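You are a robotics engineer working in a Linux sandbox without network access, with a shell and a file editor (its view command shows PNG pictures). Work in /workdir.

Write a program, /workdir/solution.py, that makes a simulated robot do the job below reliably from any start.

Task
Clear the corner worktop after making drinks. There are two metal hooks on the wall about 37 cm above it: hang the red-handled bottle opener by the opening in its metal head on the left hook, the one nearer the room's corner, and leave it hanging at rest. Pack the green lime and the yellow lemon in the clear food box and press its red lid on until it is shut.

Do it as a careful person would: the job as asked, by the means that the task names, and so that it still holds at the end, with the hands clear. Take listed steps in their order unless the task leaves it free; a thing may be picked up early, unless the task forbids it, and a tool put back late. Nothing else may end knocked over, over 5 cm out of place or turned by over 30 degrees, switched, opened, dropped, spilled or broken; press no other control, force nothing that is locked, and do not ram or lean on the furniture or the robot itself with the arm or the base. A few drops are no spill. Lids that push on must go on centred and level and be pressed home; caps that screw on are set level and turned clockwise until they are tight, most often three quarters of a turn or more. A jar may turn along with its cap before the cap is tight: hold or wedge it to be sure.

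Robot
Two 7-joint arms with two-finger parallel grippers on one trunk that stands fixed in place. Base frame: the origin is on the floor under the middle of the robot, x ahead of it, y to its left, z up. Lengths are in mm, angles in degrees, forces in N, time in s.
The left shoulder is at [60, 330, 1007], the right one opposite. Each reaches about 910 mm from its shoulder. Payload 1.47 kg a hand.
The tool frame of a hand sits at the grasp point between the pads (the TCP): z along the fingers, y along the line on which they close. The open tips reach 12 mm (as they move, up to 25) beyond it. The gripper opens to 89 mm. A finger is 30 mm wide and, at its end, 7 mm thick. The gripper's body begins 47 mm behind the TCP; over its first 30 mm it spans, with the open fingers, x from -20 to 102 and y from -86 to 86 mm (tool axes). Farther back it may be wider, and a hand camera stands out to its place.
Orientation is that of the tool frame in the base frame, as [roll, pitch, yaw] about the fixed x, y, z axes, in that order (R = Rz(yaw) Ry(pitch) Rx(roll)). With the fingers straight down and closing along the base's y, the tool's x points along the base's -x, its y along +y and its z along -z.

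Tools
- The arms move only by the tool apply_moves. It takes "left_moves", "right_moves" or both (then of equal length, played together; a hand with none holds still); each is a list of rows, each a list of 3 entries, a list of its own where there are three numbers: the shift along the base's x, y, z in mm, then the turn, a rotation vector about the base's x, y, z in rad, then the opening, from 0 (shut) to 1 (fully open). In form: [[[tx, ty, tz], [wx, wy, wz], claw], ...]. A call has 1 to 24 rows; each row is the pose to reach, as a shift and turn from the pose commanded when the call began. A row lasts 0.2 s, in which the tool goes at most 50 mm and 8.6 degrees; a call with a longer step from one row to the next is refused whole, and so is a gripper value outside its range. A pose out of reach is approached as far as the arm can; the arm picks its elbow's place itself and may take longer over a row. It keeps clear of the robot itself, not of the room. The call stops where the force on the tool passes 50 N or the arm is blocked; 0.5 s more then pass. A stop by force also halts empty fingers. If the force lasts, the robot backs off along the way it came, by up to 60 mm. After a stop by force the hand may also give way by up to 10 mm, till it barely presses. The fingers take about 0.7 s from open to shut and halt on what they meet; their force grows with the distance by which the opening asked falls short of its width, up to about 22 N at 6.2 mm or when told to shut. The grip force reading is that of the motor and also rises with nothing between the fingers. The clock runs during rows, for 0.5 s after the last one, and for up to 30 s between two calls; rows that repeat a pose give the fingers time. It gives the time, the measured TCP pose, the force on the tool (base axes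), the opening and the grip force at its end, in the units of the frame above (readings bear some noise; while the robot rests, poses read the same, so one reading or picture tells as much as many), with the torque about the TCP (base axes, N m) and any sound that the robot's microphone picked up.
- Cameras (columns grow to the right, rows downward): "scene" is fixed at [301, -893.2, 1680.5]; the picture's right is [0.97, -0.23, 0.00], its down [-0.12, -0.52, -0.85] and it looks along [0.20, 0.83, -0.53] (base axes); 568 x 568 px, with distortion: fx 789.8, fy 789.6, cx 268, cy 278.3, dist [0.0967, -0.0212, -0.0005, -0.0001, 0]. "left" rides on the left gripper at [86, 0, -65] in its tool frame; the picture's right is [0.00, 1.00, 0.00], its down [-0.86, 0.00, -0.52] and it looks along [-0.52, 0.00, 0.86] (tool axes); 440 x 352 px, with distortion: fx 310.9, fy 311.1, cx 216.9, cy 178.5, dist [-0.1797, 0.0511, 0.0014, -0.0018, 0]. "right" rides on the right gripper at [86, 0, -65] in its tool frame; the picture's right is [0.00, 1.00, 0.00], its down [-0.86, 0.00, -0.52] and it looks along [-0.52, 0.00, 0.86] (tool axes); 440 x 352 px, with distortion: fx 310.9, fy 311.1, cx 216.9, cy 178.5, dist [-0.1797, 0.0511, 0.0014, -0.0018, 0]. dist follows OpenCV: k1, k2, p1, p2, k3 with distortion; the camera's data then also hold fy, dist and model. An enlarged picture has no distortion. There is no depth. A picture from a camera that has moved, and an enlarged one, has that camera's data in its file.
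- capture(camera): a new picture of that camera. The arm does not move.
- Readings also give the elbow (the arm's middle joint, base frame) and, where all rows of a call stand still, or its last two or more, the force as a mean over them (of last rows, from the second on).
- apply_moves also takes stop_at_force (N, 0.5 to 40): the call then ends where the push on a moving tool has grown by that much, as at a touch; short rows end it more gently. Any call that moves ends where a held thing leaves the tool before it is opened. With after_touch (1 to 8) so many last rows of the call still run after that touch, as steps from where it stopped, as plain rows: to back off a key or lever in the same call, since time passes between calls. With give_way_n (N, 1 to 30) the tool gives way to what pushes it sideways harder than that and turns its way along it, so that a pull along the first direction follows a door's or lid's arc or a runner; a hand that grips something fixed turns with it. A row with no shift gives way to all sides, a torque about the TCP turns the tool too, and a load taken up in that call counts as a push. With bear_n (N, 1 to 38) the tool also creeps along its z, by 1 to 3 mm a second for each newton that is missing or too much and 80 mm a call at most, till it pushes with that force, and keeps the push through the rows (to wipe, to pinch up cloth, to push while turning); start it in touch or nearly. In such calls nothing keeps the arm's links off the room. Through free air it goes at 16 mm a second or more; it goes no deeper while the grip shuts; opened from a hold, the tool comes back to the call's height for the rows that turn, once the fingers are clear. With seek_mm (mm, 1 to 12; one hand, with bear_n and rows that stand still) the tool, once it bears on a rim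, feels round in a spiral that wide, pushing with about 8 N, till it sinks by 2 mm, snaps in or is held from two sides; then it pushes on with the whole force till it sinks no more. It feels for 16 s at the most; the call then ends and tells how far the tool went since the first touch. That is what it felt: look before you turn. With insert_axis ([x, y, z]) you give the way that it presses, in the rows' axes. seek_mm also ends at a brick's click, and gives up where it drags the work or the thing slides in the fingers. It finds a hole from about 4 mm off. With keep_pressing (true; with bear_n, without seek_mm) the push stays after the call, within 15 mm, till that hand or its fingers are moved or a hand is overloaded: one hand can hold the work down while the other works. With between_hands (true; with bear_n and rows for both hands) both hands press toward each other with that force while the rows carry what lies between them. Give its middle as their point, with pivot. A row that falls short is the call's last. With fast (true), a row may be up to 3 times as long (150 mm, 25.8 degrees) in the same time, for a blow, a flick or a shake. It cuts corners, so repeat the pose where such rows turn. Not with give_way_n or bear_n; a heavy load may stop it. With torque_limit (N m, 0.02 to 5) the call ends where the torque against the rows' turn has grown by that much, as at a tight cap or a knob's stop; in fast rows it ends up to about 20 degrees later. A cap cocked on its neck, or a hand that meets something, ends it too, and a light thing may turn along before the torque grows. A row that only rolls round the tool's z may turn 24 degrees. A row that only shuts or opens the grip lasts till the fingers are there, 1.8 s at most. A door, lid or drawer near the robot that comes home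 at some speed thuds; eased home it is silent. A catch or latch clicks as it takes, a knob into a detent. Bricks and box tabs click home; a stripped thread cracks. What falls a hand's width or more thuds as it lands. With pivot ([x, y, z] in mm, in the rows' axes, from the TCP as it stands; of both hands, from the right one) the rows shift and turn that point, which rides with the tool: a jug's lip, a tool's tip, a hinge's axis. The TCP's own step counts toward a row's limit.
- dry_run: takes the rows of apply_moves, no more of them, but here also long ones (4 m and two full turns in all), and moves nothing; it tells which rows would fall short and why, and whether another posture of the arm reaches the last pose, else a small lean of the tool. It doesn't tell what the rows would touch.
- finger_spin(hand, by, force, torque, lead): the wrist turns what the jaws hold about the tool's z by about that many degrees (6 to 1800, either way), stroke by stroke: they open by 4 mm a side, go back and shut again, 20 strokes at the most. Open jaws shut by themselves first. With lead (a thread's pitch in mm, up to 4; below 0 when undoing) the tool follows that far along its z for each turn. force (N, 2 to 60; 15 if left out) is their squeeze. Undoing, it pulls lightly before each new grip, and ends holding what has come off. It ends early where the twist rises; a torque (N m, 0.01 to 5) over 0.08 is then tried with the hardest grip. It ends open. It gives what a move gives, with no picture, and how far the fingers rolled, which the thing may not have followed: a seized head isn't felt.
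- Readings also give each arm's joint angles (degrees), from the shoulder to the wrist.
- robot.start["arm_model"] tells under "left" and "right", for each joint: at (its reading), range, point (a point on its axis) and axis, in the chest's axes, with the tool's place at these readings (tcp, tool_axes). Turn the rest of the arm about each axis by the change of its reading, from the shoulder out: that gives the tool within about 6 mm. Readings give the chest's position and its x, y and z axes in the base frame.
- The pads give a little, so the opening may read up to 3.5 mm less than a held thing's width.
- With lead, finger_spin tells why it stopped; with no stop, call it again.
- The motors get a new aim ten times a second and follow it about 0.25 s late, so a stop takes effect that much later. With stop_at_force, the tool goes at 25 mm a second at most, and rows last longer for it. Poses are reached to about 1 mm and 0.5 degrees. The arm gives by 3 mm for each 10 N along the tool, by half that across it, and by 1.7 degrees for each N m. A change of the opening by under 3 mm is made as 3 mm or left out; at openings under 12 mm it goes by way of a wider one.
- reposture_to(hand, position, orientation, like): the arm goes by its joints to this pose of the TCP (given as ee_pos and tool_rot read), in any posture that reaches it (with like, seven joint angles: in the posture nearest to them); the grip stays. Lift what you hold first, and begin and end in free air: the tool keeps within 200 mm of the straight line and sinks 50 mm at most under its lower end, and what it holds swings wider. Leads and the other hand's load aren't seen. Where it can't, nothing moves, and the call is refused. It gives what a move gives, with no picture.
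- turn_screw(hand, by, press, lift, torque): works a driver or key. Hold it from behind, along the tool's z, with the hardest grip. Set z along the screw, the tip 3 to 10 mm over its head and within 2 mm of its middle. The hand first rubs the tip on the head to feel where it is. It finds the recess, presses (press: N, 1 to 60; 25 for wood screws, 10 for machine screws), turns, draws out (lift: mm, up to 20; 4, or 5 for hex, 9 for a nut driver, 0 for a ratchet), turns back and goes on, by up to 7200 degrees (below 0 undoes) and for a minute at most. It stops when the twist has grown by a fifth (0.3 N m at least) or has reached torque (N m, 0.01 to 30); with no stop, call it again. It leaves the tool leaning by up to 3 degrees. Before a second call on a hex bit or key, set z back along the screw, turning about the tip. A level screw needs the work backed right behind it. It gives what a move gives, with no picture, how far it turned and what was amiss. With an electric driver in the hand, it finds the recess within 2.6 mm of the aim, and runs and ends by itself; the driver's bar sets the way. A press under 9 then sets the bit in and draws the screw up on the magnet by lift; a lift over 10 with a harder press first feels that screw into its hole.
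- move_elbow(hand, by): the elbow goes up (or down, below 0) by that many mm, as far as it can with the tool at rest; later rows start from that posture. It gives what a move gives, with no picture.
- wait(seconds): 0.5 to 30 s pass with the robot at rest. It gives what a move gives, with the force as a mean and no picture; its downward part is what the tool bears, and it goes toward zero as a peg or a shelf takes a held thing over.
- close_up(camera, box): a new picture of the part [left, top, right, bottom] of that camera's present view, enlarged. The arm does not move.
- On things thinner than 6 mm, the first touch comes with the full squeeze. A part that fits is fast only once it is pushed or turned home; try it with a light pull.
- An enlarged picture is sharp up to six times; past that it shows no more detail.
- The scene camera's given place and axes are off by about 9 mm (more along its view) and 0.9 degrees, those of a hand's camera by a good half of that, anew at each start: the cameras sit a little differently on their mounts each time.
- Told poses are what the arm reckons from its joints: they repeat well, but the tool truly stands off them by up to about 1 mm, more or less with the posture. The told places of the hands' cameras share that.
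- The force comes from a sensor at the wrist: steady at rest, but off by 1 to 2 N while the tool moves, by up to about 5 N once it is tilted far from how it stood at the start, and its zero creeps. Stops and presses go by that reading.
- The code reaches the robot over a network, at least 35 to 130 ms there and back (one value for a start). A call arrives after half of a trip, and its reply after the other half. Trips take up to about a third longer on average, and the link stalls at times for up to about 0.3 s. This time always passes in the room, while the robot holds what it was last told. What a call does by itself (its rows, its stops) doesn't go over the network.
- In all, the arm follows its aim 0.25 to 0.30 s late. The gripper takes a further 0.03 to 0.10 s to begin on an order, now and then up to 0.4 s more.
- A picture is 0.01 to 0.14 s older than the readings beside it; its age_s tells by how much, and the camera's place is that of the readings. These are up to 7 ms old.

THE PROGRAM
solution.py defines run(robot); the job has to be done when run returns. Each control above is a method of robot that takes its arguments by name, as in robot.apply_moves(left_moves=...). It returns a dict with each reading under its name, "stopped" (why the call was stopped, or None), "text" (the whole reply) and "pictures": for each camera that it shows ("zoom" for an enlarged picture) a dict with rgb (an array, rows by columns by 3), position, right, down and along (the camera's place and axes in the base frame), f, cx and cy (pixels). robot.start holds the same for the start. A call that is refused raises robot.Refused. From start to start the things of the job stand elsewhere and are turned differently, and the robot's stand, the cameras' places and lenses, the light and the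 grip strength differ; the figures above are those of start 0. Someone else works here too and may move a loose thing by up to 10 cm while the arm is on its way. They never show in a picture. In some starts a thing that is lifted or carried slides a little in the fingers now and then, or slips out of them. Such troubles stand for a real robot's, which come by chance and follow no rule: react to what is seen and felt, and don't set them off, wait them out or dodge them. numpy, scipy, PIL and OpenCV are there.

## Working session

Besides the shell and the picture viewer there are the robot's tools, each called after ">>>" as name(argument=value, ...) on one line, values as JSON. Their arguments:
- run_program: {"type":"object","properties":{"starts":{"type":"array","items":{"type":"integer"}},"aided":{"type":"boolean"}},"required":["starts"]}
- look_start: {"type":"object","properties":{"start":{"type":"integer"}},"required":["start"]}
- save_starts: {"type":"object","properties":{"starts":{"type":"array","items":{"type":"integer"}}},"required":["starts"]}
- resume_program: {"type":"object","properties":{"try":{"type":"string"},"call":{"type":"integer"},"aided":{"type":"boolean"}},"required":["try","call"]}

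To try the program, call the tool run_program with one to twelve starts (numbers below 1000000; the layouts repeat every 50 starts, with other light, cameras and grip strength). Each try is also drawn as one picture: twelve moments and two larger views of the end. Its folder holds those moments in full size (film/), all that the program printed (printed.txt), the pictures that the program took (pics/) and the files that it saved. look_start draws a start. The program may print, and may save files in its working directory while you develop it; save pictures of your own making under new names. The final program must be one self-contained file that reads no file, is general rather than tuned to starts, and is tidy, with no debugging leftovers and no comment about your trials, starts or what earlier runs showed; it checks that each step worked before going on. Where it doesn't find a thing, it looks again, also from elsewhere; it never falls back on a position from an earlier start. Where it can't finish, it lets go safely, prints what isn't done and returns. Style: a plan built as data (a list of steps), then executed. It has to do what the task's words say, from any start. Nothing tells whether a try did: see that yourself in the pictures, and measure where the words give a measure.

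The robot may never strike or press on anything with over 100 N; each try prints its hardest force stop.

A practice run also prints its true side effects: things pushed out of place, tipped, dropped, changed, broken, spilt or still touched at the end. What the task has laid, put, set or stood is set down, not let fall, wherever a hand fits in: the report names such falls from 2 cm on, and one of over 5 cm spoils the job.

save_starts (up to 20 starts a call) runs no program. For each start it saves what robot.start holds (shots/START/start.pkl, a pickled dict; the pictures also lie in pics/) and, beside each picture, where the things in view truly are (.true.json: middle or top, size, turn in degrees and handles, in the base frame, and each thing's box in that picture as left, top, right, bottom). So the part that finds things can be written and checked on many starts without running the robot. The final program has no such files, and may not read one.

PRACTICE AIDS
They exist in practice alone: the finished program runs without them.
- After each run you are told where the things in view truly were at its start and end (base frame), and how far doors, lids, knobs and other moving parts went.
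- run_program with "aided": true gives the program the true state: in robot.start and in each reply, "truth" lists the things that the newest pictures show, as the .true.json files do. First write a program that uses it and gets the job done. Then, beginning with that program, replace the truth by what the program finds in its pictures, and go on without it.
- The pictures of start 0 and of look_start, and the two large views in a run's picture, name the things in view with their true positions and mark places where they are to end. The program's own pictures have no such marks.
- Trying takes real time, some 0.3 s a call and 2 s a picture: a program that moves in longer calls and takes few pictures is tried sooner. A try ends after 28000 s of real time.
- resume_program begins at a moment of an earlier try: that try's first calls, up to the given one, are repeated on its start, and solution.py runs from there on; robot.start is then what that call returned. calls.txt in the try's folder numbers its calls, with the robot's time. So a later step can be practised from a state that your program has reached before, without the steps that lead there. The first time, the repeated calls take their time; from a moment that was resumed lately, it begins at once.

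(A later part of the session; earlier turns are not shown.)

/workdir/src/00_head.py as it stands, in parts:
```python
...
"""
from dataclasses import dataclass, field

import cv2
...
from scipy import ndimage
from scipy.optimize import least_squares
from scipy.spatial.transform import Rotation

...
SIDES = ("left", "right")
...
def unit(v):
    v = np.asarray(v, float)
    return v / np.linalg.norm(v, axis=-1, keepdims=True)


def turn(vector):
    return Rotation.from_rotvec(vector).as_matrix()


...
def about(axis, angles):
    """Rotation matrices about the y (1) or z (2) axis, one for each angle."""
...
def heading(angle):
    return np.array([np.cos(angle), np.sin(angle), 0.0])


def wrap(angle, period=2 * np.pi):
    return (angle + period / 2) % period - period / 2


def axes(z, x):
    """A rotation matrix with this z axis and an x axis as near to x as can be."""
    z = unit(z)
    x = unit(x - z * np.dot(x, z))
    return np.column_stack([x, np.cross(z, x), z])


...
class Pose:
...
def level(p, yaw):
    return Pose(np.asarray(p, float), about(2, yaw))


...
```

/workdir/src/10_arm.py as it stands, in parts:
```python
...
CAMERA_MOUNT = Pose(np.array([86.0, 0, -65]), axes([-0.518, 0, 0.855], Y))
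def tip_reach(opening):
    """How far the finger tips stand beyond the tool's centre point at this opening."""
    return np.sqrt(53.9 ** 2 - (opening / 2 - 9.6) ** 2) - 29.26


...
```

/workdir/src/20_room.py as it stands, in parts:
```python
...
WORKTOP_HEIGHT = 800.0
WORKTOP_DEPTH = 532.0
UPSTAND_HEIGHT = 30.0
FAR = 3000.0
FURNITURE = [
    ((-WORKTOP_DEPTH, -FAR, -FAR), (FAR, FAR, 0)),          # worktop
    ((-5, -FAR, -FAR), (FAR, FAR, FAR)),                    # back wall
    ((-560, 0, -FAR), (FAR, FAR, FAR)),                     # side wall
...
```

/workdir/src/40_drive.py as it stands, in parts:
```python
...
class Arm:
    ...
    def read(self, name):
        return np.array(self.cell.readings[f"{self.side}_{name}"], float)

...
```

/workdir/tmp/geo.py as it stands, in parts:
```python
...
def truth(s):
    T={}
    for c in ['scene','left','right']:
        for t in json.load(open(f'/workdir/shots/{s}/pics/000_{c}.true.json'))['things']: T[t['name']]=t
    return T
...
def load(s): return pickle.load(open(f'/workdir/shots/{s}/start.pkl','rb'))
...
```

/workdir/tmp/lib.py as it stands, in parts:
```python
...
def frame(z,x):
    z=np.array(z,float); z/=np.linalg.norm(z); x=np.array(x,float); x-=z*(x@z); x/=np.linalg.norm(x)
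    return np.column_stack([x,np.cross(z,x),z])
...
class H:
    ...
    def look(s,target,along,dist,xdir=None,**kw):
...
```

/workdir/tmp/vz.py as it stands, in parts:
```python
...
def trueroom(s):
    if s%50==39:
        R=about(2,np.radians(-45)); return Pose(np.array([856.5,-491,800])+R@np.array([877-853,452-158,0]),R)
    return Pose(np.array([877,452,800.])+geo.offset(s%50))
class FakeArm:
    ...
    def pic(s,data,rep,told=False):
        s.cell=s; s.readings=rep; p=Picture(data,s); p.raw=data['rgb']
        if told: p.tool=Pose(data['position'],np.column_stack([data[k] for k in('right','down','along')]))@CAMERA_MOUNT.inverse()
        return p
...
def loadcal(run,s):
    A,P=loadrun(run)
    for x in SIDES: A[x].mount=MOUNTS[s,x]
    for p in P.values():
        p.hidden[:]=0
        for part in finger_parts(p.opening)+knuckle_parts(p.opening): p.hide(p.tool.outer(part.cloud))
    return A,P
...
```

View /workdir/tmp/m1.png

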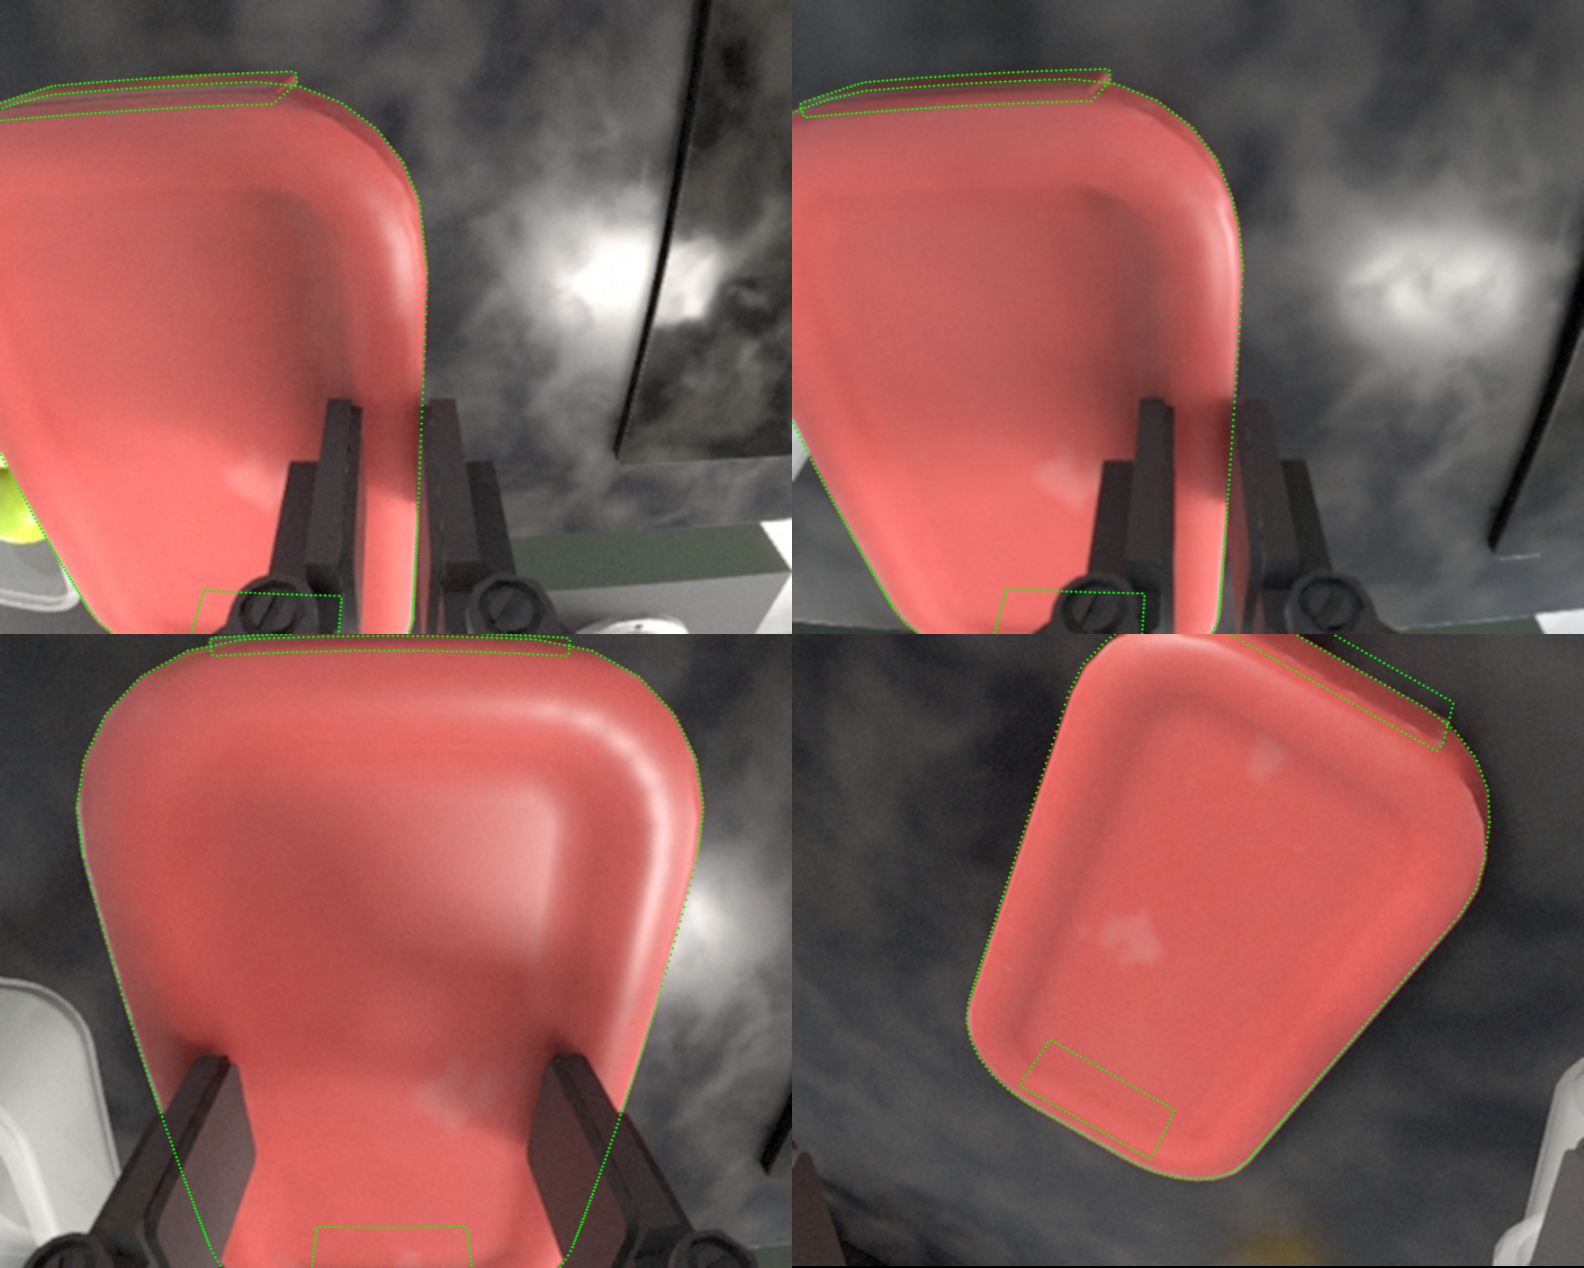

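```bash
cd /workdir && cat > src/50_vision.py <<'E'


# ---------------------------------------------------------------- pictures and outline fitting

FAINT_EDGE = 8.0
MOUNT_SPREAD = np.array([4, 4, 7, 0.006, 0.006, 0.006])


class Picture:
    """A picture of a hand's camera, with the pose and the opening of the hand that took it."""

    def __init__(self, data, arm):
        self.arm, self.tool, self.opening = arm, arm.pose, arm.read("width")
        self.rgb = cv2.GaussianBlur(np.float32(data["rgb"]), (0, 0), 0.7)
        self.focal = np.array([data["f"], data.get("fy", data["f"])])
        self.middle = np.array([data["cx"], data["cy"]])
        self.dist = np.array(data.get("dist", np.zeros(5)), float)
        self.hidden = np.zeros(self.rgb.shape[:2], np.uint8)
        self.hide(finger_parts(self.opening) + knuckle_parts(self.opening), self.tool)

    @property
    def camera(self):
        return self.tool @ self.arm.mount

    def hide(self, parts, pose, margin=4):
        """Mark the place of something that stands in front."""
        for part in parts:
            uv = np.int32(np.clip(self.pixels(self.outline(pose.outer(part.cloud))[0]), -FAR, FAR))
            if len(uv) > 2:
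                cv2.fillPoly(self.hidden, [uv], 1)
                cv2.polylines(self.hidden, [uv], True, 1, 2 * margin + 1)

    def pixels(self, points, camera=None):
        local = (camera or self.camera).inner(points)
        flat = local[..., :2] / np.maximum(local[..., 2:], 1e-3)
        r2 = np.minimum((flat ** 2).sum(axis=-1, keepdims=True), 2)
        k1, k2, p1, p2, k3 = self.dist
        skew = 2 * np.clip(flat, -2, 2) @ [[p2], [p1]]
        return self.middle + self.focal * (flat * (1 + r2 * (k1 + r2 * (k2 + r2 * k3)) + skew) + r2 * [p2, p1])

    def scale(self, point):
        """Pixels for each mm at a point."""
        return self.focal[0] / max(np.linalg.norm(point - self.camera.p), 60)

    def shows(self, uv, border=2, hidden_too=False):
        high = np.array(self.hidden.shape[::-1]) - 1
        inside = ((uv >= border) & (uv <= high - border)).all(axis=-1)
        u, v = np.moveaxis(np.clip(uv, 0, high).astype(int), -1, 0)
        return inside & (hidden_too | (self.hidden[v, u] == 0))

    def colours(self, uv):
        uv = np.float32(np.clip(uv, -FAR, FAR))
        return cv2.remap(self.rgb, uv, None, cv2.INTER_LINEAR, borderMode=cv2.BORDER_REPLICATE)

    def outline(self, cloud, spacing=4.0):
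        """Points along the outline of a convex cloud, and the outline's direction at each."""
        local = self.camera.inner(cloud)
        ahead = local[:, 2] > 20 + 0.3 * np.linalg.norm(local[:, :2], axis=1)
        if ahead.sum() < 3:
            return np.zeros((2, 0, 3))
        cloud, depth = cloud[ahead], local[ahead, 2]
        flat = self.focal * local[ahead, :2] / depth[:, None]
        a = cv2.convexHull(np.float32(flat), returnPoints=False).ravel()
        b = np.roll(a, -1)
        way = np.append(0, np.cumsum(np.linalg.norm(flat[b] - flat[a], axis=1)))
        count = min(int(way[-1] / spacing) + 8, 600)
        place = np.interp(np.arange(count) * way[-1] / count, way, np.arange(len(way)))
        k = place.astype(int)
        near, far = (1 - place + k) / depth[a[k]], (place - k) / depth[b[k]]
        side = cloud[b[k]] - cloud[a[k]]
        return cloud[a[k]] + side * (far / (near + far))[:, None], unit(side)

    def edges(self, points, directions, part, reach, hidden_too):
        """Look across an outline for the place where the part's colour ends.

        Gives the points that are in view, their outward normals, the edges found and how far each is trusted.
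        """
        uv = self.pixels(points)
        seen = self.shows(uv, 3, hidden_too)
        points, uv = points[seen], uv[seen]
        if not len(uv):
            return points, uv, uv, np.zeros(0)
        normals = unit(self.pixels(points + 0.1 * directions[seen]) - uv)[:, ::-1] * [1, -1]
        steps = np.arange(-np.ceil(reach) - 3, np.ceil(reach) + 3.1, 0.5)
        probes = uv[:, None] + steps[:, None] * normals[:, None]
        colours = self.colours(probes)
        profile, tint = colours @ part.look.mix, part.look.tint(colours)
        fall = (profile[:, 3:-7] + profile[:, 4:-6] - profile[:, 6:-4] - profile[:, 7:-3]) / 2
        steps = steps[6:-6]
        trust = (fall[:, 1:-1] >= fall[:, :-2]) & (fall[:, 1:-1] > fall[:, 2:]) & self.shows(probes[:, 6:-6], 1, hidden_too)
        trust = trust * ramp(np.maximum(tint[:, :-12], tint[:, 3:-9]) - tint[:, 12:], 0.05, 0.25)
        k = (trust * np.sqrt(np.maximum(fall[:, 1:-1], 0)) / (1 + (steps / reach) ** 2)).argmax(axis=1)
        rows = np.arange(len(k))
        before, strength, after = fall[rows, k], fall[rows, k + 1], fall[rows, k + 2]
        shift = steps[k] + 0.25 * np.clip((after - before) / np.maximum(2 * strength - before - after, 1e-6), -1, 1)
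        usual = max(np.percentile(strength, 70), FAINT_EDGE)
        return points, normals, uv + shift[:, None] * normals, trust[rows, k] * ramp(strength / usual, 0.15, 0.45)


@dataclass
class Look:
    """A colour: a linear mix of red, green and blue to place its edges, and a tint that is high only inside it."""
    mix: np.ndarray
    tint: Callable


@dataclass
class Part:
    """A convex piece of a thing."""
    cloud: np.ndarray
    look: Look


class Edges:
    """The edges that a picture shows along the outline of a shape at a given pose."""

    def __init__(self, picture, parts, pose, reach, hidden_too=False):
        self.picture, found, self.length = picture, [], 0
        outlines = [picture.outline(pose.outer(part.cloud)) for part in parts]
        contours = [np.float32(picture.pixels(points)) for points, _ in outlines]
        for part, (points, directions), own in zip(parts, outlines, contours):
            free = np.ones(len(points), bool)
            for contour in contours:
                if contour is not own and len(contour):
                    free &= np.array([cv2.pointPolygonTest(contour, uv, True) < -0.5 for uv in own.tolist()], bool)
            self.length += free.sum()
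            found.append(picture.edges(points[free], directions[free], part, reach, hidden_too))
        points, self.normals, self.edges, self.weights = (np.concatenate(column) for column in zip(*found))
        self.points = pose.inner(points)

    def keep(self, which):
        self.points, self.normals, self.edges, self.weights = (
            column[which] for column in (self.points, self.normals, self.edges, self.weights))

    def misses(self, pose, camera=None):
        return ((self.picture.pixels(pose.outer(self.points), camera) - self.edges) * self.normals).sum(axis=1)


def nudged(pose, change):
    """The pose after a shift and a turn vector, both in its own axes."""
    return pose @ Pose(change[:3], turn(change[3:]))


def settle(misses, weights, change, spread, scale):
    """Improve the change of some parameters, each with its expected spread, till the misses are least."""
    steps = np.diag(np.asarray(spread, float))[np.nonzero(spread)]
    for _ in range(2):
        r = misses(change)
        J = np.column_stack([(misses(change + 1e-3 * step) - r) / 1e-3 for step in steps])
        so_far, move = steps @ change / (steps ** 2).sum(axis=1), np.zeros(len(steps))
        for _ in range(4):
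            JW = J.T * weights / (1 + ((r + J @ move) / scale) ** 2) ** 2
            move = -np.linalg.solve(JW @ J + np.eye(len(steps)), JW @ r + so_far)
        change = change + move @ steps
    return change


def support(misses, weights, tolerance):
    return float(np.mean(weights / (1 + (misses / tolerance) ** 4)))


@dataclass
class Fit:
    pose: Pose
    support: float = 0.0    # the share of the outline in view that lies on an edge
    seen: float = 0.0       # the share of the outline that is in view

    @property
    def merit(self):
        return self.support * min(self.seen / 0.6, 1) ** 0.5


def fit(pictures, parts, guess, spread, reach=12.0, roughness=0.5):
    """Move a shape from a guessed pose, off by up to reach mm, till its outline lies on the edges shown."""
    change = np.zeros(6)
    scales = np.array([picture.scale(guess.p) for picture in pictures])
    for within in np.geomspace(reach, 1.5 * roughness, 5):
        reaches = np.clip(within * scales, 2, 50)
        edges = [Edges(picture, parts, nudged(guess, change), r) for picture, r in zip(pictures, reaches)]
        weights, counts = np.concatenate([e.weights for e in edges]), [len(e.weights) for e in edges]
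        if weights.sum() < 5:
            return Fit(guess)

        def misses(c):
            pose = nudged(guess, c)
            return np.concatenate([e.misses(pose) for e in edges])

        change = settle(misses, weights, change, spread, 0.7 * np.repeat(reaches, counts))
    tolerance = np.repeat(1 + roughness * scales, counts)
    return Fit(nudged(guess, change), support(misses(change), weights, tolerance),
               max(len(e.weights) / max(e.length, 1) for e in edges))
E
cat > src/55_shapes.py <<'E'


# ---------------------------------------------------------------- colours and shapes

def channels(rgb):
    return np.moveaxis(rgb, -1, 0)


def redness(rgb):
    r, g, b = channels(rgb)
    return ramp((r - np.maximum(g, b) - 0.7 * np.abs(g - b)) / (r + 15), 0.08, 0.25)


def yellowness(rgb):
    r, g, b = channels(rgb)
    return ramp((g - b) / (r + 15), 0.12, 0.3) * ramp(r / (g + 1), 0.9, 0.98)


def greenness(rgb):
    r, g, b = channels(rgb)
    return ramp((g - b) / (g + 15), 0.15, 0.35) * ramp(r / (g + 1), 1.0, 0.92)


def paleness(rgb):
    return 0.8 * np.log(np.maximum(2 * rgb.min(axis=-1) - rgb.max(axis=-1), 0) + 25)


def darkness(rgb):
    return -1.5 * np.log(rgb[..., 2] + 15)


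GREY = np.ones(3) / 3
RED = Look(np.array([1, -0.5, -0.5]), redness)
YELLOW = Look(np.array([0.6, 0.3, -0.7]), yellowness)
GREEN = Look(np.array([0.2, 0.8, -1]), greenness)
PALE = Look(GREY, paleness)
DARK = Look(-GREY, darkness)


def slab(*sections):
    """Points round rectangles with round corners, each given as (z, half length, half width, radius)."""
    arc = np.linspace(0, np.pi / 2, 7)
    return np.array([(i * (a - r + r * np.cos(t)), j * (b - r + r * np.sin(t)), z)
                     for z, a, b, r in sections for i in (-1, 1) for j in (-1, 1) for t in arc])


def lathe(*sections):
    """Points round circles about the x axis, each given as (x, radius)."""
    return np.array([(x, r * np.cos(t), r * np.sin(t)) for x, r in sections for t in np.arange(24) * np.pi / 12])


def oval(half_length, radius):
    t = np.linspace(0.1, np.pi - 0.1, 17)
    return lathe(*zip(half_length * np.sign(np.cos(t)) * np.abs(np.cos(t)) ** 0.92, radius * np.sin(t) ** 0.92))


def finger_parts(opening):
    """The pad, the plate and the rib of each finger, in the tool frame."""
    layers = ((0, 1.2, 15.1, -0.3, 4.3), (1.2, 6, 16.75, 0, 3.85), (6, 12.8, 9, 9.65, 3.1))
    places = [Pose(np.array([0, s * opening / 2, tip_reach(opening) - 20]), np.array([X, s * Z, Y])) for s in (-1, 1)]
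    return [Part(place.outer(slab((inner, half, 20, radius), (outer, half, 20, radius)) - back * Y), DARK)
            for place in places for inner, outer, half, back, radius in layers]


def knuckle_parts(opening):
    block = slab((-30, 14, 14, 3), (0, 14, 6, 3))
    return [Part(block + [0, s * (opening / 2 + 11), tip_reach(opening) - 32], DARK) for s in (-1, 1)]


@dataclass(eq=False)
class Thing:
    """Something to be found: its shape about its middle, with x along its length, and where it was last seen."""
    name: str
    parts: list
    half: tuple             # half its length, width and height
    spread: tuple           # how far its pose may differ from one in which it lies flat
    roughness: float        # how far its outline may differ from the model's
    rim_height: float = 0   # where, above its middle, its outline is widest
    pose: Pose | None = None


OPENER = Thing("bottle opener", [
    Part(lathe((-69.5, 5.7), (-61, 10.1), (-41, 11.5), (-10, 9.8), (18, 7.9)), RED),
    Part(np.vstack([slab((-1.5, 17.5, 19.7, 11), (1.5, 17.5, 19.7, 11)) + 52 * X, lathe((28, 4))]), PALE),
], (70, 20, 11), (20, 20, 1, 0.1, 0.05, 0.3), 0.8)
LIME = Thing("lime", [Part(oval(28.3, 24), GREEN)], (30, 24, 23), (20, 20, 1, 0, 0.05, 0.6), 1.5)
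LEMON = Thing("lemon", [Part(oval(39.5, 28.7), YELLOW)], (42, 29, 28), (20, 20, 1, 0, 0.05, 0.6), 1.8)
BOX = Thing("food box", [
    Part(slab((26.1, 80.35, 44.75, 25.5), (30.1, 80.35, 44.75, 25.5)), PALE),
    Part(slab((-28.8, 71, 34.3, 18.5), (26.1, 76, 40.5, 21)), PALE),
], (81, 45, 30), (20, 20, 0.3, 0, 0, 0.3), 0.5, 28)
LID = Thing("lid", [
    Part(slab((-8.9, 83.9, 48.4, 29.3), (6.2, 83.9, 48.4, 29.3), (8, 82.7, 47.2, 28.1), (8.8, 79.8, 44.3, 25.2)), RED),
    *(Part(slab((-18.1, 1.2, 24.6, 0.5), (2.5, 1.2, 24.6, 0.5)) + x * X, RED) for x in (-83.2, 83.2)),
], (85, 49, 14), (20, 20, 1, 0.02, 0.06, 0.3), 0.5)
PLATE = Thing("hook", [Part(slab((0, 43.45, 25.8, 0.1), (0.6, 43.45, 25.8, 0.1)), DARK)],
              (43, 26, 0), (20, 20, 8, 0, 0, 0), 0.4)
E
cat > src/60_find.py <<'E'


# ---------------------------------------------------------------- finding things

MAP_STEP = 3.0
WORKTOP_AREA = ((-WORKTOP_DEPTH - 40, -900), (0, 0))
HOOK_AREA = ((-700, 330), (-60, 520))


def measure_mount(picture):
    """Where the camera sits on the hand, told by the outline of the fingers before a light wall."""
    def tip_edges(change, reach):
        picture.arm.mount = nudged(CAMERA_MOUNT, change)
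        found = Edges(picture, finger_parts(picture.opening), picture.tool, reach, hidden_too=True)
        found.keep(found.points[:, 2] > tip_reach(picture.opening) - 22)
        return found

    def camera(change):
        return picture.tool @ nudged(CAMERA_MOUNT, change)

    def contrast(change):
        uv = picture.pixels(picture.tool.outer(edges.points), camera(change))
        inside, outside = picture.colours(np.array([uv - 4 * edges.normals, uv + 4 * edges.normals])) @ GREY
        return np.mean((outside - inside) / (outside + inside + 10))

    def misses(change):
        return edges.misses(picture.tool, camera(change))

    edges = tip_edges(np.zeros(6), 2)
    best = max(np.mgrid[-16:17:2, -16:17:2, -28:29:4, :1, :1, :1].reshape(6, -1).T.astype(float), key=contrast)
    for reach in (6, 4, 2, 2):
        edges = tip_edges(best, reach)
        best = settle(misses, edges.weights, best, MOUNT_SPREAD, 0.6 * reach)
    return Fit(nudged(CAMERA_MOUNT, best), support(misses(best), edges.weights, 1.5), 1)


def plane_view(picture, plane, area, step):
    """The picture drawn onto a part of a plane: the points in the plane's frame, their colours, which are seen."""
    (x0, y0), (x1, y1) = area
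    grid = np.mgrid[x0:x1:step, y0:y1:step, :1].transpose(1, 2, 3, 0)[:, :, 0]
    uv = picture.pixels(plane.outer(grid))
    return grid, picture.colours(uv), picture.shows(uv)


def fit_room(pictures, guess, reach):
    """Fit the dark worktop's outline: the tops of the upstands and the front edge."""
    back, side = np.linspace(-750, 0, 26), np.linspace(-WORKTOP_DEPTH, BACK_WALL, 20)
    cloud = ([(BACK_WALL, y, UPSTAND_HEIGHT) for y in back] + [(x, 0, UPSTAND_HEIGHT) for x in side]
             + [(-WORKTOP_DEPTH, y, 0) for y in back])
    return fit(pictures, [Part(np.array(cloud), DARK)], guess, (30, 30, 0, 0, 0, 0.05), reach, 2.0)


def find_room(pictures):
    """Find the corner as two straight edges, square to each other, from the dark worktop to the light walls."""
    places, slopes = [], []
    for picture in pictures:
        plane = Pose((WORKTOP_HEIGHT + UPSTAND_HEIGHT) * Z)
        grid, colours, seen = plane_view(picture, plane, ((0, -900), (1400, 900)), 5.0)
        slope = np.stack(np.gradient(cv2.GaussianBlur(-darkness(colours), (0, 0), 1.0)), axis=-1)
        steep = ndimage.binary_erosion(seen, iterations=4) & (np.linalg.norm(slope, axis=-1) > 0.15)
        places.append(grid[steep][:, :2])
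        slopes.append(slope[steep])
    places, slopes = np.vstack(places), np.vstack(slopes)

    def wall(angle, nearest, farthest):
        normal = heading(angle)[:2]
        weights = (slopes @ normal) * (unit(slopes) @ normal > 0.95)
        votes, bins = np.histogram(places @ normal, np.arange(nearest, farthest, 5.0), weights=weights)
        votes = ndimage.gaussian_filter1d(votes, 1.5)
        return votes.max(), bins[votes.argmax()] + 2.5

    found = []
    for yaw in np.radians(np.arange(-75, 76)):
        (back, x), (side, y) = wall(yaw, WORKTOP_DEPTH + 100, 1300), wall(yaw + np.pi / 2, 100, 1100)
        found.append((back * side, yaw, about(2, yaw) @ [x - BACK_WALL, y, WORKTOP_HEIGHT]))
    _, yaw, corner = max(found, key=lambda entry: entry[0])
    return fit_room(pictures, level(corner, yaw), 25)


@cache
def stencil(thing, yaw):
    """A filter that answers with the contrast between a band inside the thing's outline and one outside it."""
    size = int((thing.half[0] + 30) / MAP_STEP)
    corners = (thing.parts[0].cloud @ about(2, yaw).T)[:, 1::-1] / MAP_STEP + size
    inside = cv2.fillConvexPoly(np.zeros((2 * size + 1,) * 2), cv2.convexHull(np.int32(16 * corners)), 1, shift=4) > 0
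    inner = inside & ~ndimage.binary_erosion(inside, iterations=4)
    outer = ndimage.binary_dilation(inside, iterations=4) & ~inside
    return np.float32(inner / inner.sum() - outer / outer.sum())


def patches(picture, thing, plane, area, yaws, count):
    """Poses on a plane where the picture shows patches of the thing's size and colour, the best first."""
    plane = plane @ Pose(thing.rim_height * Z)
    grid, colours, seen = plane_view(picture, plane, area, MAP_STEP)
    if seen.sum() < 100:
        return []
    tint = thing.parts[0].look.tint(colours)
    tint = np.float32(np.clip(tint - np.percentile(tint[seen], 35), 0, 1) * seen)
    scores = np.array([cv2.filter2D(tint, -1, stencil(thing, yaw), borderType=cv2.BORDER_CONSTANT) for yaw in yaws])
    found = []
    while len(found) < count and scores.max() > 0.15:
        k, i, j = np.unravel_index(scores.argmax(), scores.shape)
        found.append(plane @ level(grid[i, j] - thing.rim_height * Z, yaws[k]))
        alike = np.abs(wrap(yaws - yaws[k], np.pi)) < 0.6
        scores[alike[:, None, None] & (np.linalg.norm(grid - grid[i, j], axis=-1) < thing.half[1])] = 0
    return found


def search(pictures, thing, room, lift=0.0):
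    """The best fit of a thing that lies flat anywhere on the worktop, or that far above it."""
    plane = room @ Pose((thing.half[2] + lift) * Z)
    fits = []
    for picture in pictures:
        for guess in patches(picture, thing, plane, WORKTOP_AREA, np.arange(18) * np.pi / 18, 3):
            ends = [guess @ level(s * 26 * X, np.pi * (s < 0)) for s in (1, -1)] if thing is OPENER else [guess]
            fits += [fit([picture], thing.parts, end, thing.spread, 15, thing.roughness) for end in ends]
    return max(fits, key=lambda f: f.merit, default=Fit(plane))


def find_hook(pictures, room):
    """The plate of the hook nearest to the corner, with its z axis out of the wall and its y axis up."""
    wall = room @ Pose(BACK_WALL * X, np.column_stack([-Y, Z, -X]))
    (y0, z0), (y1, z1) = HOOK_AREA
    fits = [fit([picture], PLATE.parts, guess, PLATE.spread, 12, PLATE.roughness) for picture in pictures
            for guess in patches(picture, PLATE, wall, ((-y1, z0), (-y0, z1)), np.zeros(1), 3)]
    return sorted((f for f in fits if f.merit > 0.6), key=lambda f: -room.inner(f.pose.p)[1])
E
python - <<'E'
s=open('/workdir/src/00_head.py').read()
s=s.replace("from dataclasses import dataclass, field\n","from collections.abc import Callable\nfrom dataclasses import dataclass, field\nfrom functools import cache\n").replace("from scipy.optimize import least_squares\n","")
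s=s.replace('''def turn(vector):''','''def ramp(value, low, high):
    return np.clip((value - low) / (high - low), 0, 1)


def turn(vector):''')
open('/workdir/src/00_head.py','w').write(s)
s=open('/workdir/src/20_room.py').read()
s=s.replace("UPSTAND_HEIGHT = 30.0\n","UPSTAND_HEIGHT = 30.0\nBACK_WALL = -5.0\n").replace("((-5, -FAR, -FAR), (FAR, FAR, FAR)),                    # back wall","((BACK_WALL, -FAR, -FAR), (FAR, FAR, FAR)),             # back wall")
open('/workdir/src/20_room.py','w').write(s)
s=open('/workdir/tmp/vz.py').read()
s=s.replace("for part in finger_parts(p.opening)+knuckle_parts(p.opening): p.hide(p.tool.outer(part.cloud))","p.hide(finger_parts(p.opening)+knuckle_parts(p.opening),p.tool)")
open('/workdir/tmp/vz.py','w').write(s)
E
cd tmp && cat > d1.py <<'E'
from vz import *
np.set_printoptions(precision=0)
def startpics(s):
    st=geo.load(s); return [FakeArm(x).pic(st['pictures'][x],st) for x in SIDES]
if __name__=='__main__':
  for s in map(int,sys.argv[1:]):
    t=time.time(); P=startpics(s); f=find_room(P); R=trueroom(s); T=geo.truth(s)
    out=f'{s:4d} room {R.inner(f.pose.p)[:2]} {np.degrees(f.pose.yaw-R.yaw):.1f} {f.support:.2f} |'
    T['lid']={'centre':R.outer([-368,-582,13]),'yaw':np.degrees(R.yaw)}
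    for th in (OPENER,LIME,LEMON,BOX,LID):
        g=search(P,th,f.pose)
        if th.name in T:
            e=np.linalg.norm(g.pose.p-T[th.name]['centre']); a=np.degrees(wrap(g.pose.yaw-np.radians(T[th.name]['yaw']),2*np.pi if th is OPENER else np.pi))
            out+=f' {th.name[-3:]} {e:3.0f} {a:4.0f} {g.merit:.2f}'+('*' if e>30 or abs(a)>25 or g.merit<.5 else ' ')
        else: out+=f' {th.name[-3:]}   ?    ? {g.merit:.2f} '
    print(out,'%.1fs'%(time.time()-t),flush=True)
E
export OMP_NUM_THREADS=1; (python d1.py $(seq 0 24) > o1.txt &  python d1.py $(seq 25 51) 89 139 1039 > o2.txt; wait); cat o1.txt o2.txt
```

```text
   0 room [-5.  3.] -0.0 0.51 | ner   3   -0 0.92  ime  11    6 0.99  mon  17   15 0.98  box   1    1 1.00  lid   3   -0 0.93  1.2s
   1 room [8. 4.] -0.5 0.44 | ner  15    3 0.87  ime  13  -14 1.00  mon  16   10 0.99  box   7    1 1.00  lid  15   -1 0.89  1.2s
   2 room [2. 6.] -0.0 0.48 | ner 433  173 0.35* ime   0   -6 1.00  mon   2  -10 0.89  box   2    0 0.90  lid   6    0 0.91  1.2s
   3 room [14. 13.] 0.8 0.37 | ner   9   -4 0.91  ime  14   -5 1.00  mon   7   12 1.00  box   2    0 0.90  lid  12    0 0.92  1.2s
   4 room [-2. -6.] 0.1 0.46 | ner  14   -1 0.83  ime   1    1 0.96  mon  15   11 0.98  box   6    0 0.97  lid   3   -2 0.92  1.2s
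   5 room [ 6. -7.] -0.1 0.48 | ner  25   -5 0.44* ime   4    6 0.88  mon  10    1 0.95  box  10    1 0.99  lid   5   -0 0.89  1.1s
   6 room [6. 1.] -0.7 0.43 | ner  11   -1 0.93  ime   3   -9 0.99  mon   7   10 0.97  box   8   -0 0.98  lid   7   -1 0.99  1.2s
   7 room [2. 2.] -0.2 0.45 | ner   6   -0 0.89  ime   3  -12 1.00  mon   7   -0 0.98  box   4   -0 1.00  lid   2   -2 0.91  1.2s
   8 room [-13.  10.] 0.7 0.43 | ner  16   -2 0.95  ime   6    6 1.00  mon  16   -1 1.00  box  11    0 0.99  lid   5    1 0.77  1.2s
   9 room [17. -5.] -0.7 0.48 | ner  15   -1 0.94  ime  14   -4 0.99  mon  12   -1 1.00  box   8   -1 1.00  lid  11   -1 0.90  1.2s
  10 room [6. 0.] 0.3 0.47 | ner   9    0 0.97  ime   5   -3 0.99  mon   9   -0 0.96  box   4    1 0.97  lid  16    1 0.93  1.2s
  11 room [  6. -13.] -0.0 0.51 | ner  15    0 0.95  ime   5  -15 1.00  mon  13   -1 0.98  box  12    0 1.00  lid   5    0 0.93  1.2s
  12 room [ 0. 16.] 0.2 0.58 | ner   9   -2 0.95  ime   5    5 0.99  mon   5    5 0.97  box   5    0 0.95  lid   6   -1 0.95  1.2s
  13 room [ 1. 20.] 0.3 0.46 | ner  13    5 0.90  ime  14    4 1.00  mon   3   -9 0.88  box   4    0 0.94  lid   6    2 0.91  1.2s
  14 room [3. 6.] -0.3 0.44 | ner  13    3 0.90  ime  13    2 0.99  mon  12    8 0.99  box  12    0 0.99  lid   9    1 0.96  1.2s
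  15 room [-8.  2.] 0.2 0.49 | ner   5    1 0.96  ime   8   13 1.00  mon   2   -1 0.96  box   6    0 1.00  lid   6   -0 0.93  1.3s
  16 room [12. -3.] -0.1 0.59 | ner 497   -6 0.49* ime   9   -4 0.99  mon   4    2 0.90  box  10   -0 0.96  lid   8   -0 0.96  1.2s
  17 room [22. -7.] 0.0 0.36 | ner  13    1 0.95  ime   8   -8 0.98  mon   6   -3 0.99  box   9    0 0.95  lid  12   -1 0.92  1.2s
  18 room [13. -5.] -0.1 0.44 | ner  13   -0 0.85  ime  13    2 0.97  mon   3   -2 0.97  box   9   -1 0.98  lid  11   -2 0.93  1.2s
  19 room [2. 5.] -0.3 0.51 | ner  12   -2 0.70  ime  11   -2 1.00  mon   9  -15 0.97  box   8   -0 1.00  lid   6   -1 0.85  1.3s
  20 room [-4.  9.] 0.1 0.55 | ner  17   -0 0.95  ime  11  -13 1.00  mon  18  -14 0.99  box  10    0 0.99  lid  12   -2 0.86  1.3s
  21 room [5. 1.] 0.5 0.45 | ner   4    1 0.87  ime   5   -6 1.00  mon   2   -1 0.99  box   4   -1 0.98  lid  11   -1 0.92  1.3s
  22 room [15.  5.] -0.3 0.38 | ner   7   -1 0.96  ime   5    7 1.00  mon   3   -6 0.94  box   6   -1 0.99  lid   3   -1 0.89  1.2s
  23 room [-1. 12.] 0.1 0.61 | ner   7    1 0.79  ime  11   -8 1.00  mon  11  -13 0.99  box   9   -1 0.99  lid  10   -2 0.90  1.2s
  24 room [ 2. 21.] 2.1 0.37 | ner   5    0 0.86  ime   2    4 1.00  mon   4   -3 0.98  box   3   -0 1.00  lid   4   -3 0.93  1.2s
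  25 room [21. 13.] -0.1 0.40 | ner  10   -2 0.88  ime   6   -9 1.00  mon  12   10 0.98  box   5   -1 1.00  lid   5   -0 0.90  1.2s
  26 room [1. 6.] 0.2 0.54 | ner   2    1 0.74  ime   8  -14 0.82  mon   5    1 0.97  box   1   -0 0.97  lid   5   -0 0.94  1.2s
  27 room [4. 9.] -0.4 0.49 | ner   7   -3 0.97  ime   3   -3 0.97  mon   2   -4 0.99  box   2   -0 0.98  lid   3   -1 0.89  1.2s
  28 room [-0.  8.] -0.1 0.34 | ner  11   -0 0.80  ime   9   -4 0.95  mon  12  -13 1.00  box  11   -0 0.98  lid   9   -1 0.90  1.2s
  29 room [1. 7.] 0.0 0.53 | ner   8    1 0.85  ime   0  -10 0.99  mon   7   -2 0.99  box   3    0 0.99  lid   7    0 0.95  1.2s
  30 room [3. 4.] 0.0 0.36 | ner  10   -1 0.68  ime   8  -17 0.92  mon  11    2 0.94  box   7    0 0.94  lid   7    0 0.98  1.2s
  31 room [33.  7.] -0.9 0.25 | ner  12    0 0.93  ime   8   -7 1.00  mon  15  -13 0.98  box   8    0 0.86  lid  10    1 0.89  1.3s
  32 room [27. -6.] -0.3 0.49 | ner   9   -2 0.93  ime  10   -1 0.97  mon  13   -2 0.96  box  10   -0 0.95  lid  12   -1 0.94  1.3s
  33 room [ 1. -1.] -0.0 0.42 | ner  22    9 0.35* ime   9   -7 0.99  mon   3   -1 0.99  box   3    1 1.00  lid   6   -0 0.87  1.3s
  34 room [15. 15.] 0.4 0.33 | ner   4    1 0.91  ime   7  -12 0.94  mon  10    6 0.95  box  11    0 0.95  lid  14   -1 0.88  1.2s
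  35 room [26.  8.] 0.1 0.37 | ner   2   -2 0.84  ime   1   -6 0.95  mon   3   -1 0.97  box   1   -0 0.88  lid   5   -0 0.91  1.2s
  36 room [27.  7.] -0.4 0.36 | ner   4    1 0.92  ime   6   -3 0.91  mon   4  -12 0.89  box   6    0 0.92  lid   5    0 0.93  1.2s
  37 room [-14.   8.] 1.3 0.43 | ner   6    1 0.93  ime  11  -12 1.00  mon  11   -3 0.99  box   8   -0 0.97  lid   6    0 0.84  1.2s
  38 room [-3.  1.] 0.3 0.49 | ner  16   -2 0.95  ime  11    4 1.00  mon   7    9 0.98  box   4   -1 0.98  lid   3    0 0.90  1.2s
  39 room [16. 11.] 0.3 0.26 | ner  15    2 0.91  ime   4  -32 0.98* mon  13    7 0.99  box  10   -1 1.00  lid  11   -0 0.91  1.2s
  40 room [22.  3.] 0.1 0.33 | ner  15    0 0.89  ime  10   -7 0.99  mon  11   -1 0.98  box  10   -1 1.00  lid   9   -0 0.90  1.1s
  41 room [1. 7.] -0.5 0.44 | ner  14    0 0.89  ime  11   20 0.99  mon   3    6 0.95  box   7   -1 0.99  lid   5   -1 0.92  1.2s
  42 room [9. 7.] -0.1 0.45 | ner  65  176 0.45* ime   7   -6 0.99  mon   2   -2 0.98  box   6   -0 0.99  lid   4    0 0.90  1.3s
  43 room [20.  4.] -0.2 0.31 | ner   4   -1 0.87  ime   2   -2 0.86  mon   3    7 0.98  box   2    1 0.89  lid   3   -0 0.91  1.3s
  44 room [0. 0.] -0.5 0.51 | ner   3    1 0.95  ime   4   -8 0.90  mon  13    3 0.96  box   6   -1 0.99  lid   6   -2 0.87  1.3s
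  45 room [-2. 15.] 0.0 0.52 | ner   3   -5 0.87  ime   3  -10 0.99  mon   6   10 0.96  box   1    0 1.00  lid   3   -0 0.95  1.2s
  46 room [2. 4.] -0.2 0.40 | ner  62  176 0.51* ime   6  -10 1.00  mon   9  -15 0.99  box   6   -0 0.97  lid  11   -0 0.90  1.3s
  47 room [3. 9.] -0.1 0.45 | ner   4   -0 0.96  ime   5    8 1.00  mon  14    7 0.96  box   5    0 0.99  lid  10   -0 1.00  1.2s
  48 room [ 1. -2.] -0.1 0.60 | ner  10   -0 0.80  ime   8    2 0.99  mon  19   18 0.99  box   9   -0 0.97  lid   8   -0 0.92  1.2s
  49 room [3. 0.] -0.4 0.45 | ner   8   -1 0.97  ime   5    5 0.99  mon   5   -1 0.98  box   5    0 1.00  lid   3    0 0.95  1.2s
  50 room [11. -6.] -0.5 0.36 | ner  12   -0 0.91  ime   5   -1 0.98  mon   8   15 0.99  box   8   -0 0.99  lid   5   -0 0.92  1.2s
  51 room [-10.   6.] 0.1 0.58 | ner   7    3 0.86  ime  14   -8 1.00  mon  15    9 0.99  box   3    1 1.00  lid  12   -0 0.86  1.2s
  89 room [ 3. -1.] -0.1 0.38 | ner   6    4 0.90  ime   6   -4 0.99  mon   6    8 0.99  box   3   -1 0.98  lid   4   -0 0.89  1.2s
 139 room [-8. -2.] -0.3 0.53 | ner   7   -0 0.78  ime  20  -18 1.00  mon  14    7 0.98  box  15    0 1.00  lid   9    1 0.94  1.2s
1039 room [1. 8.] 0.1 0.38 | ner   1    4 0.91  ime   9  -36 0.99* mon   2    6 0.98  box   3   -0 1.00  lid   3    0 0.93  1.2s
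```

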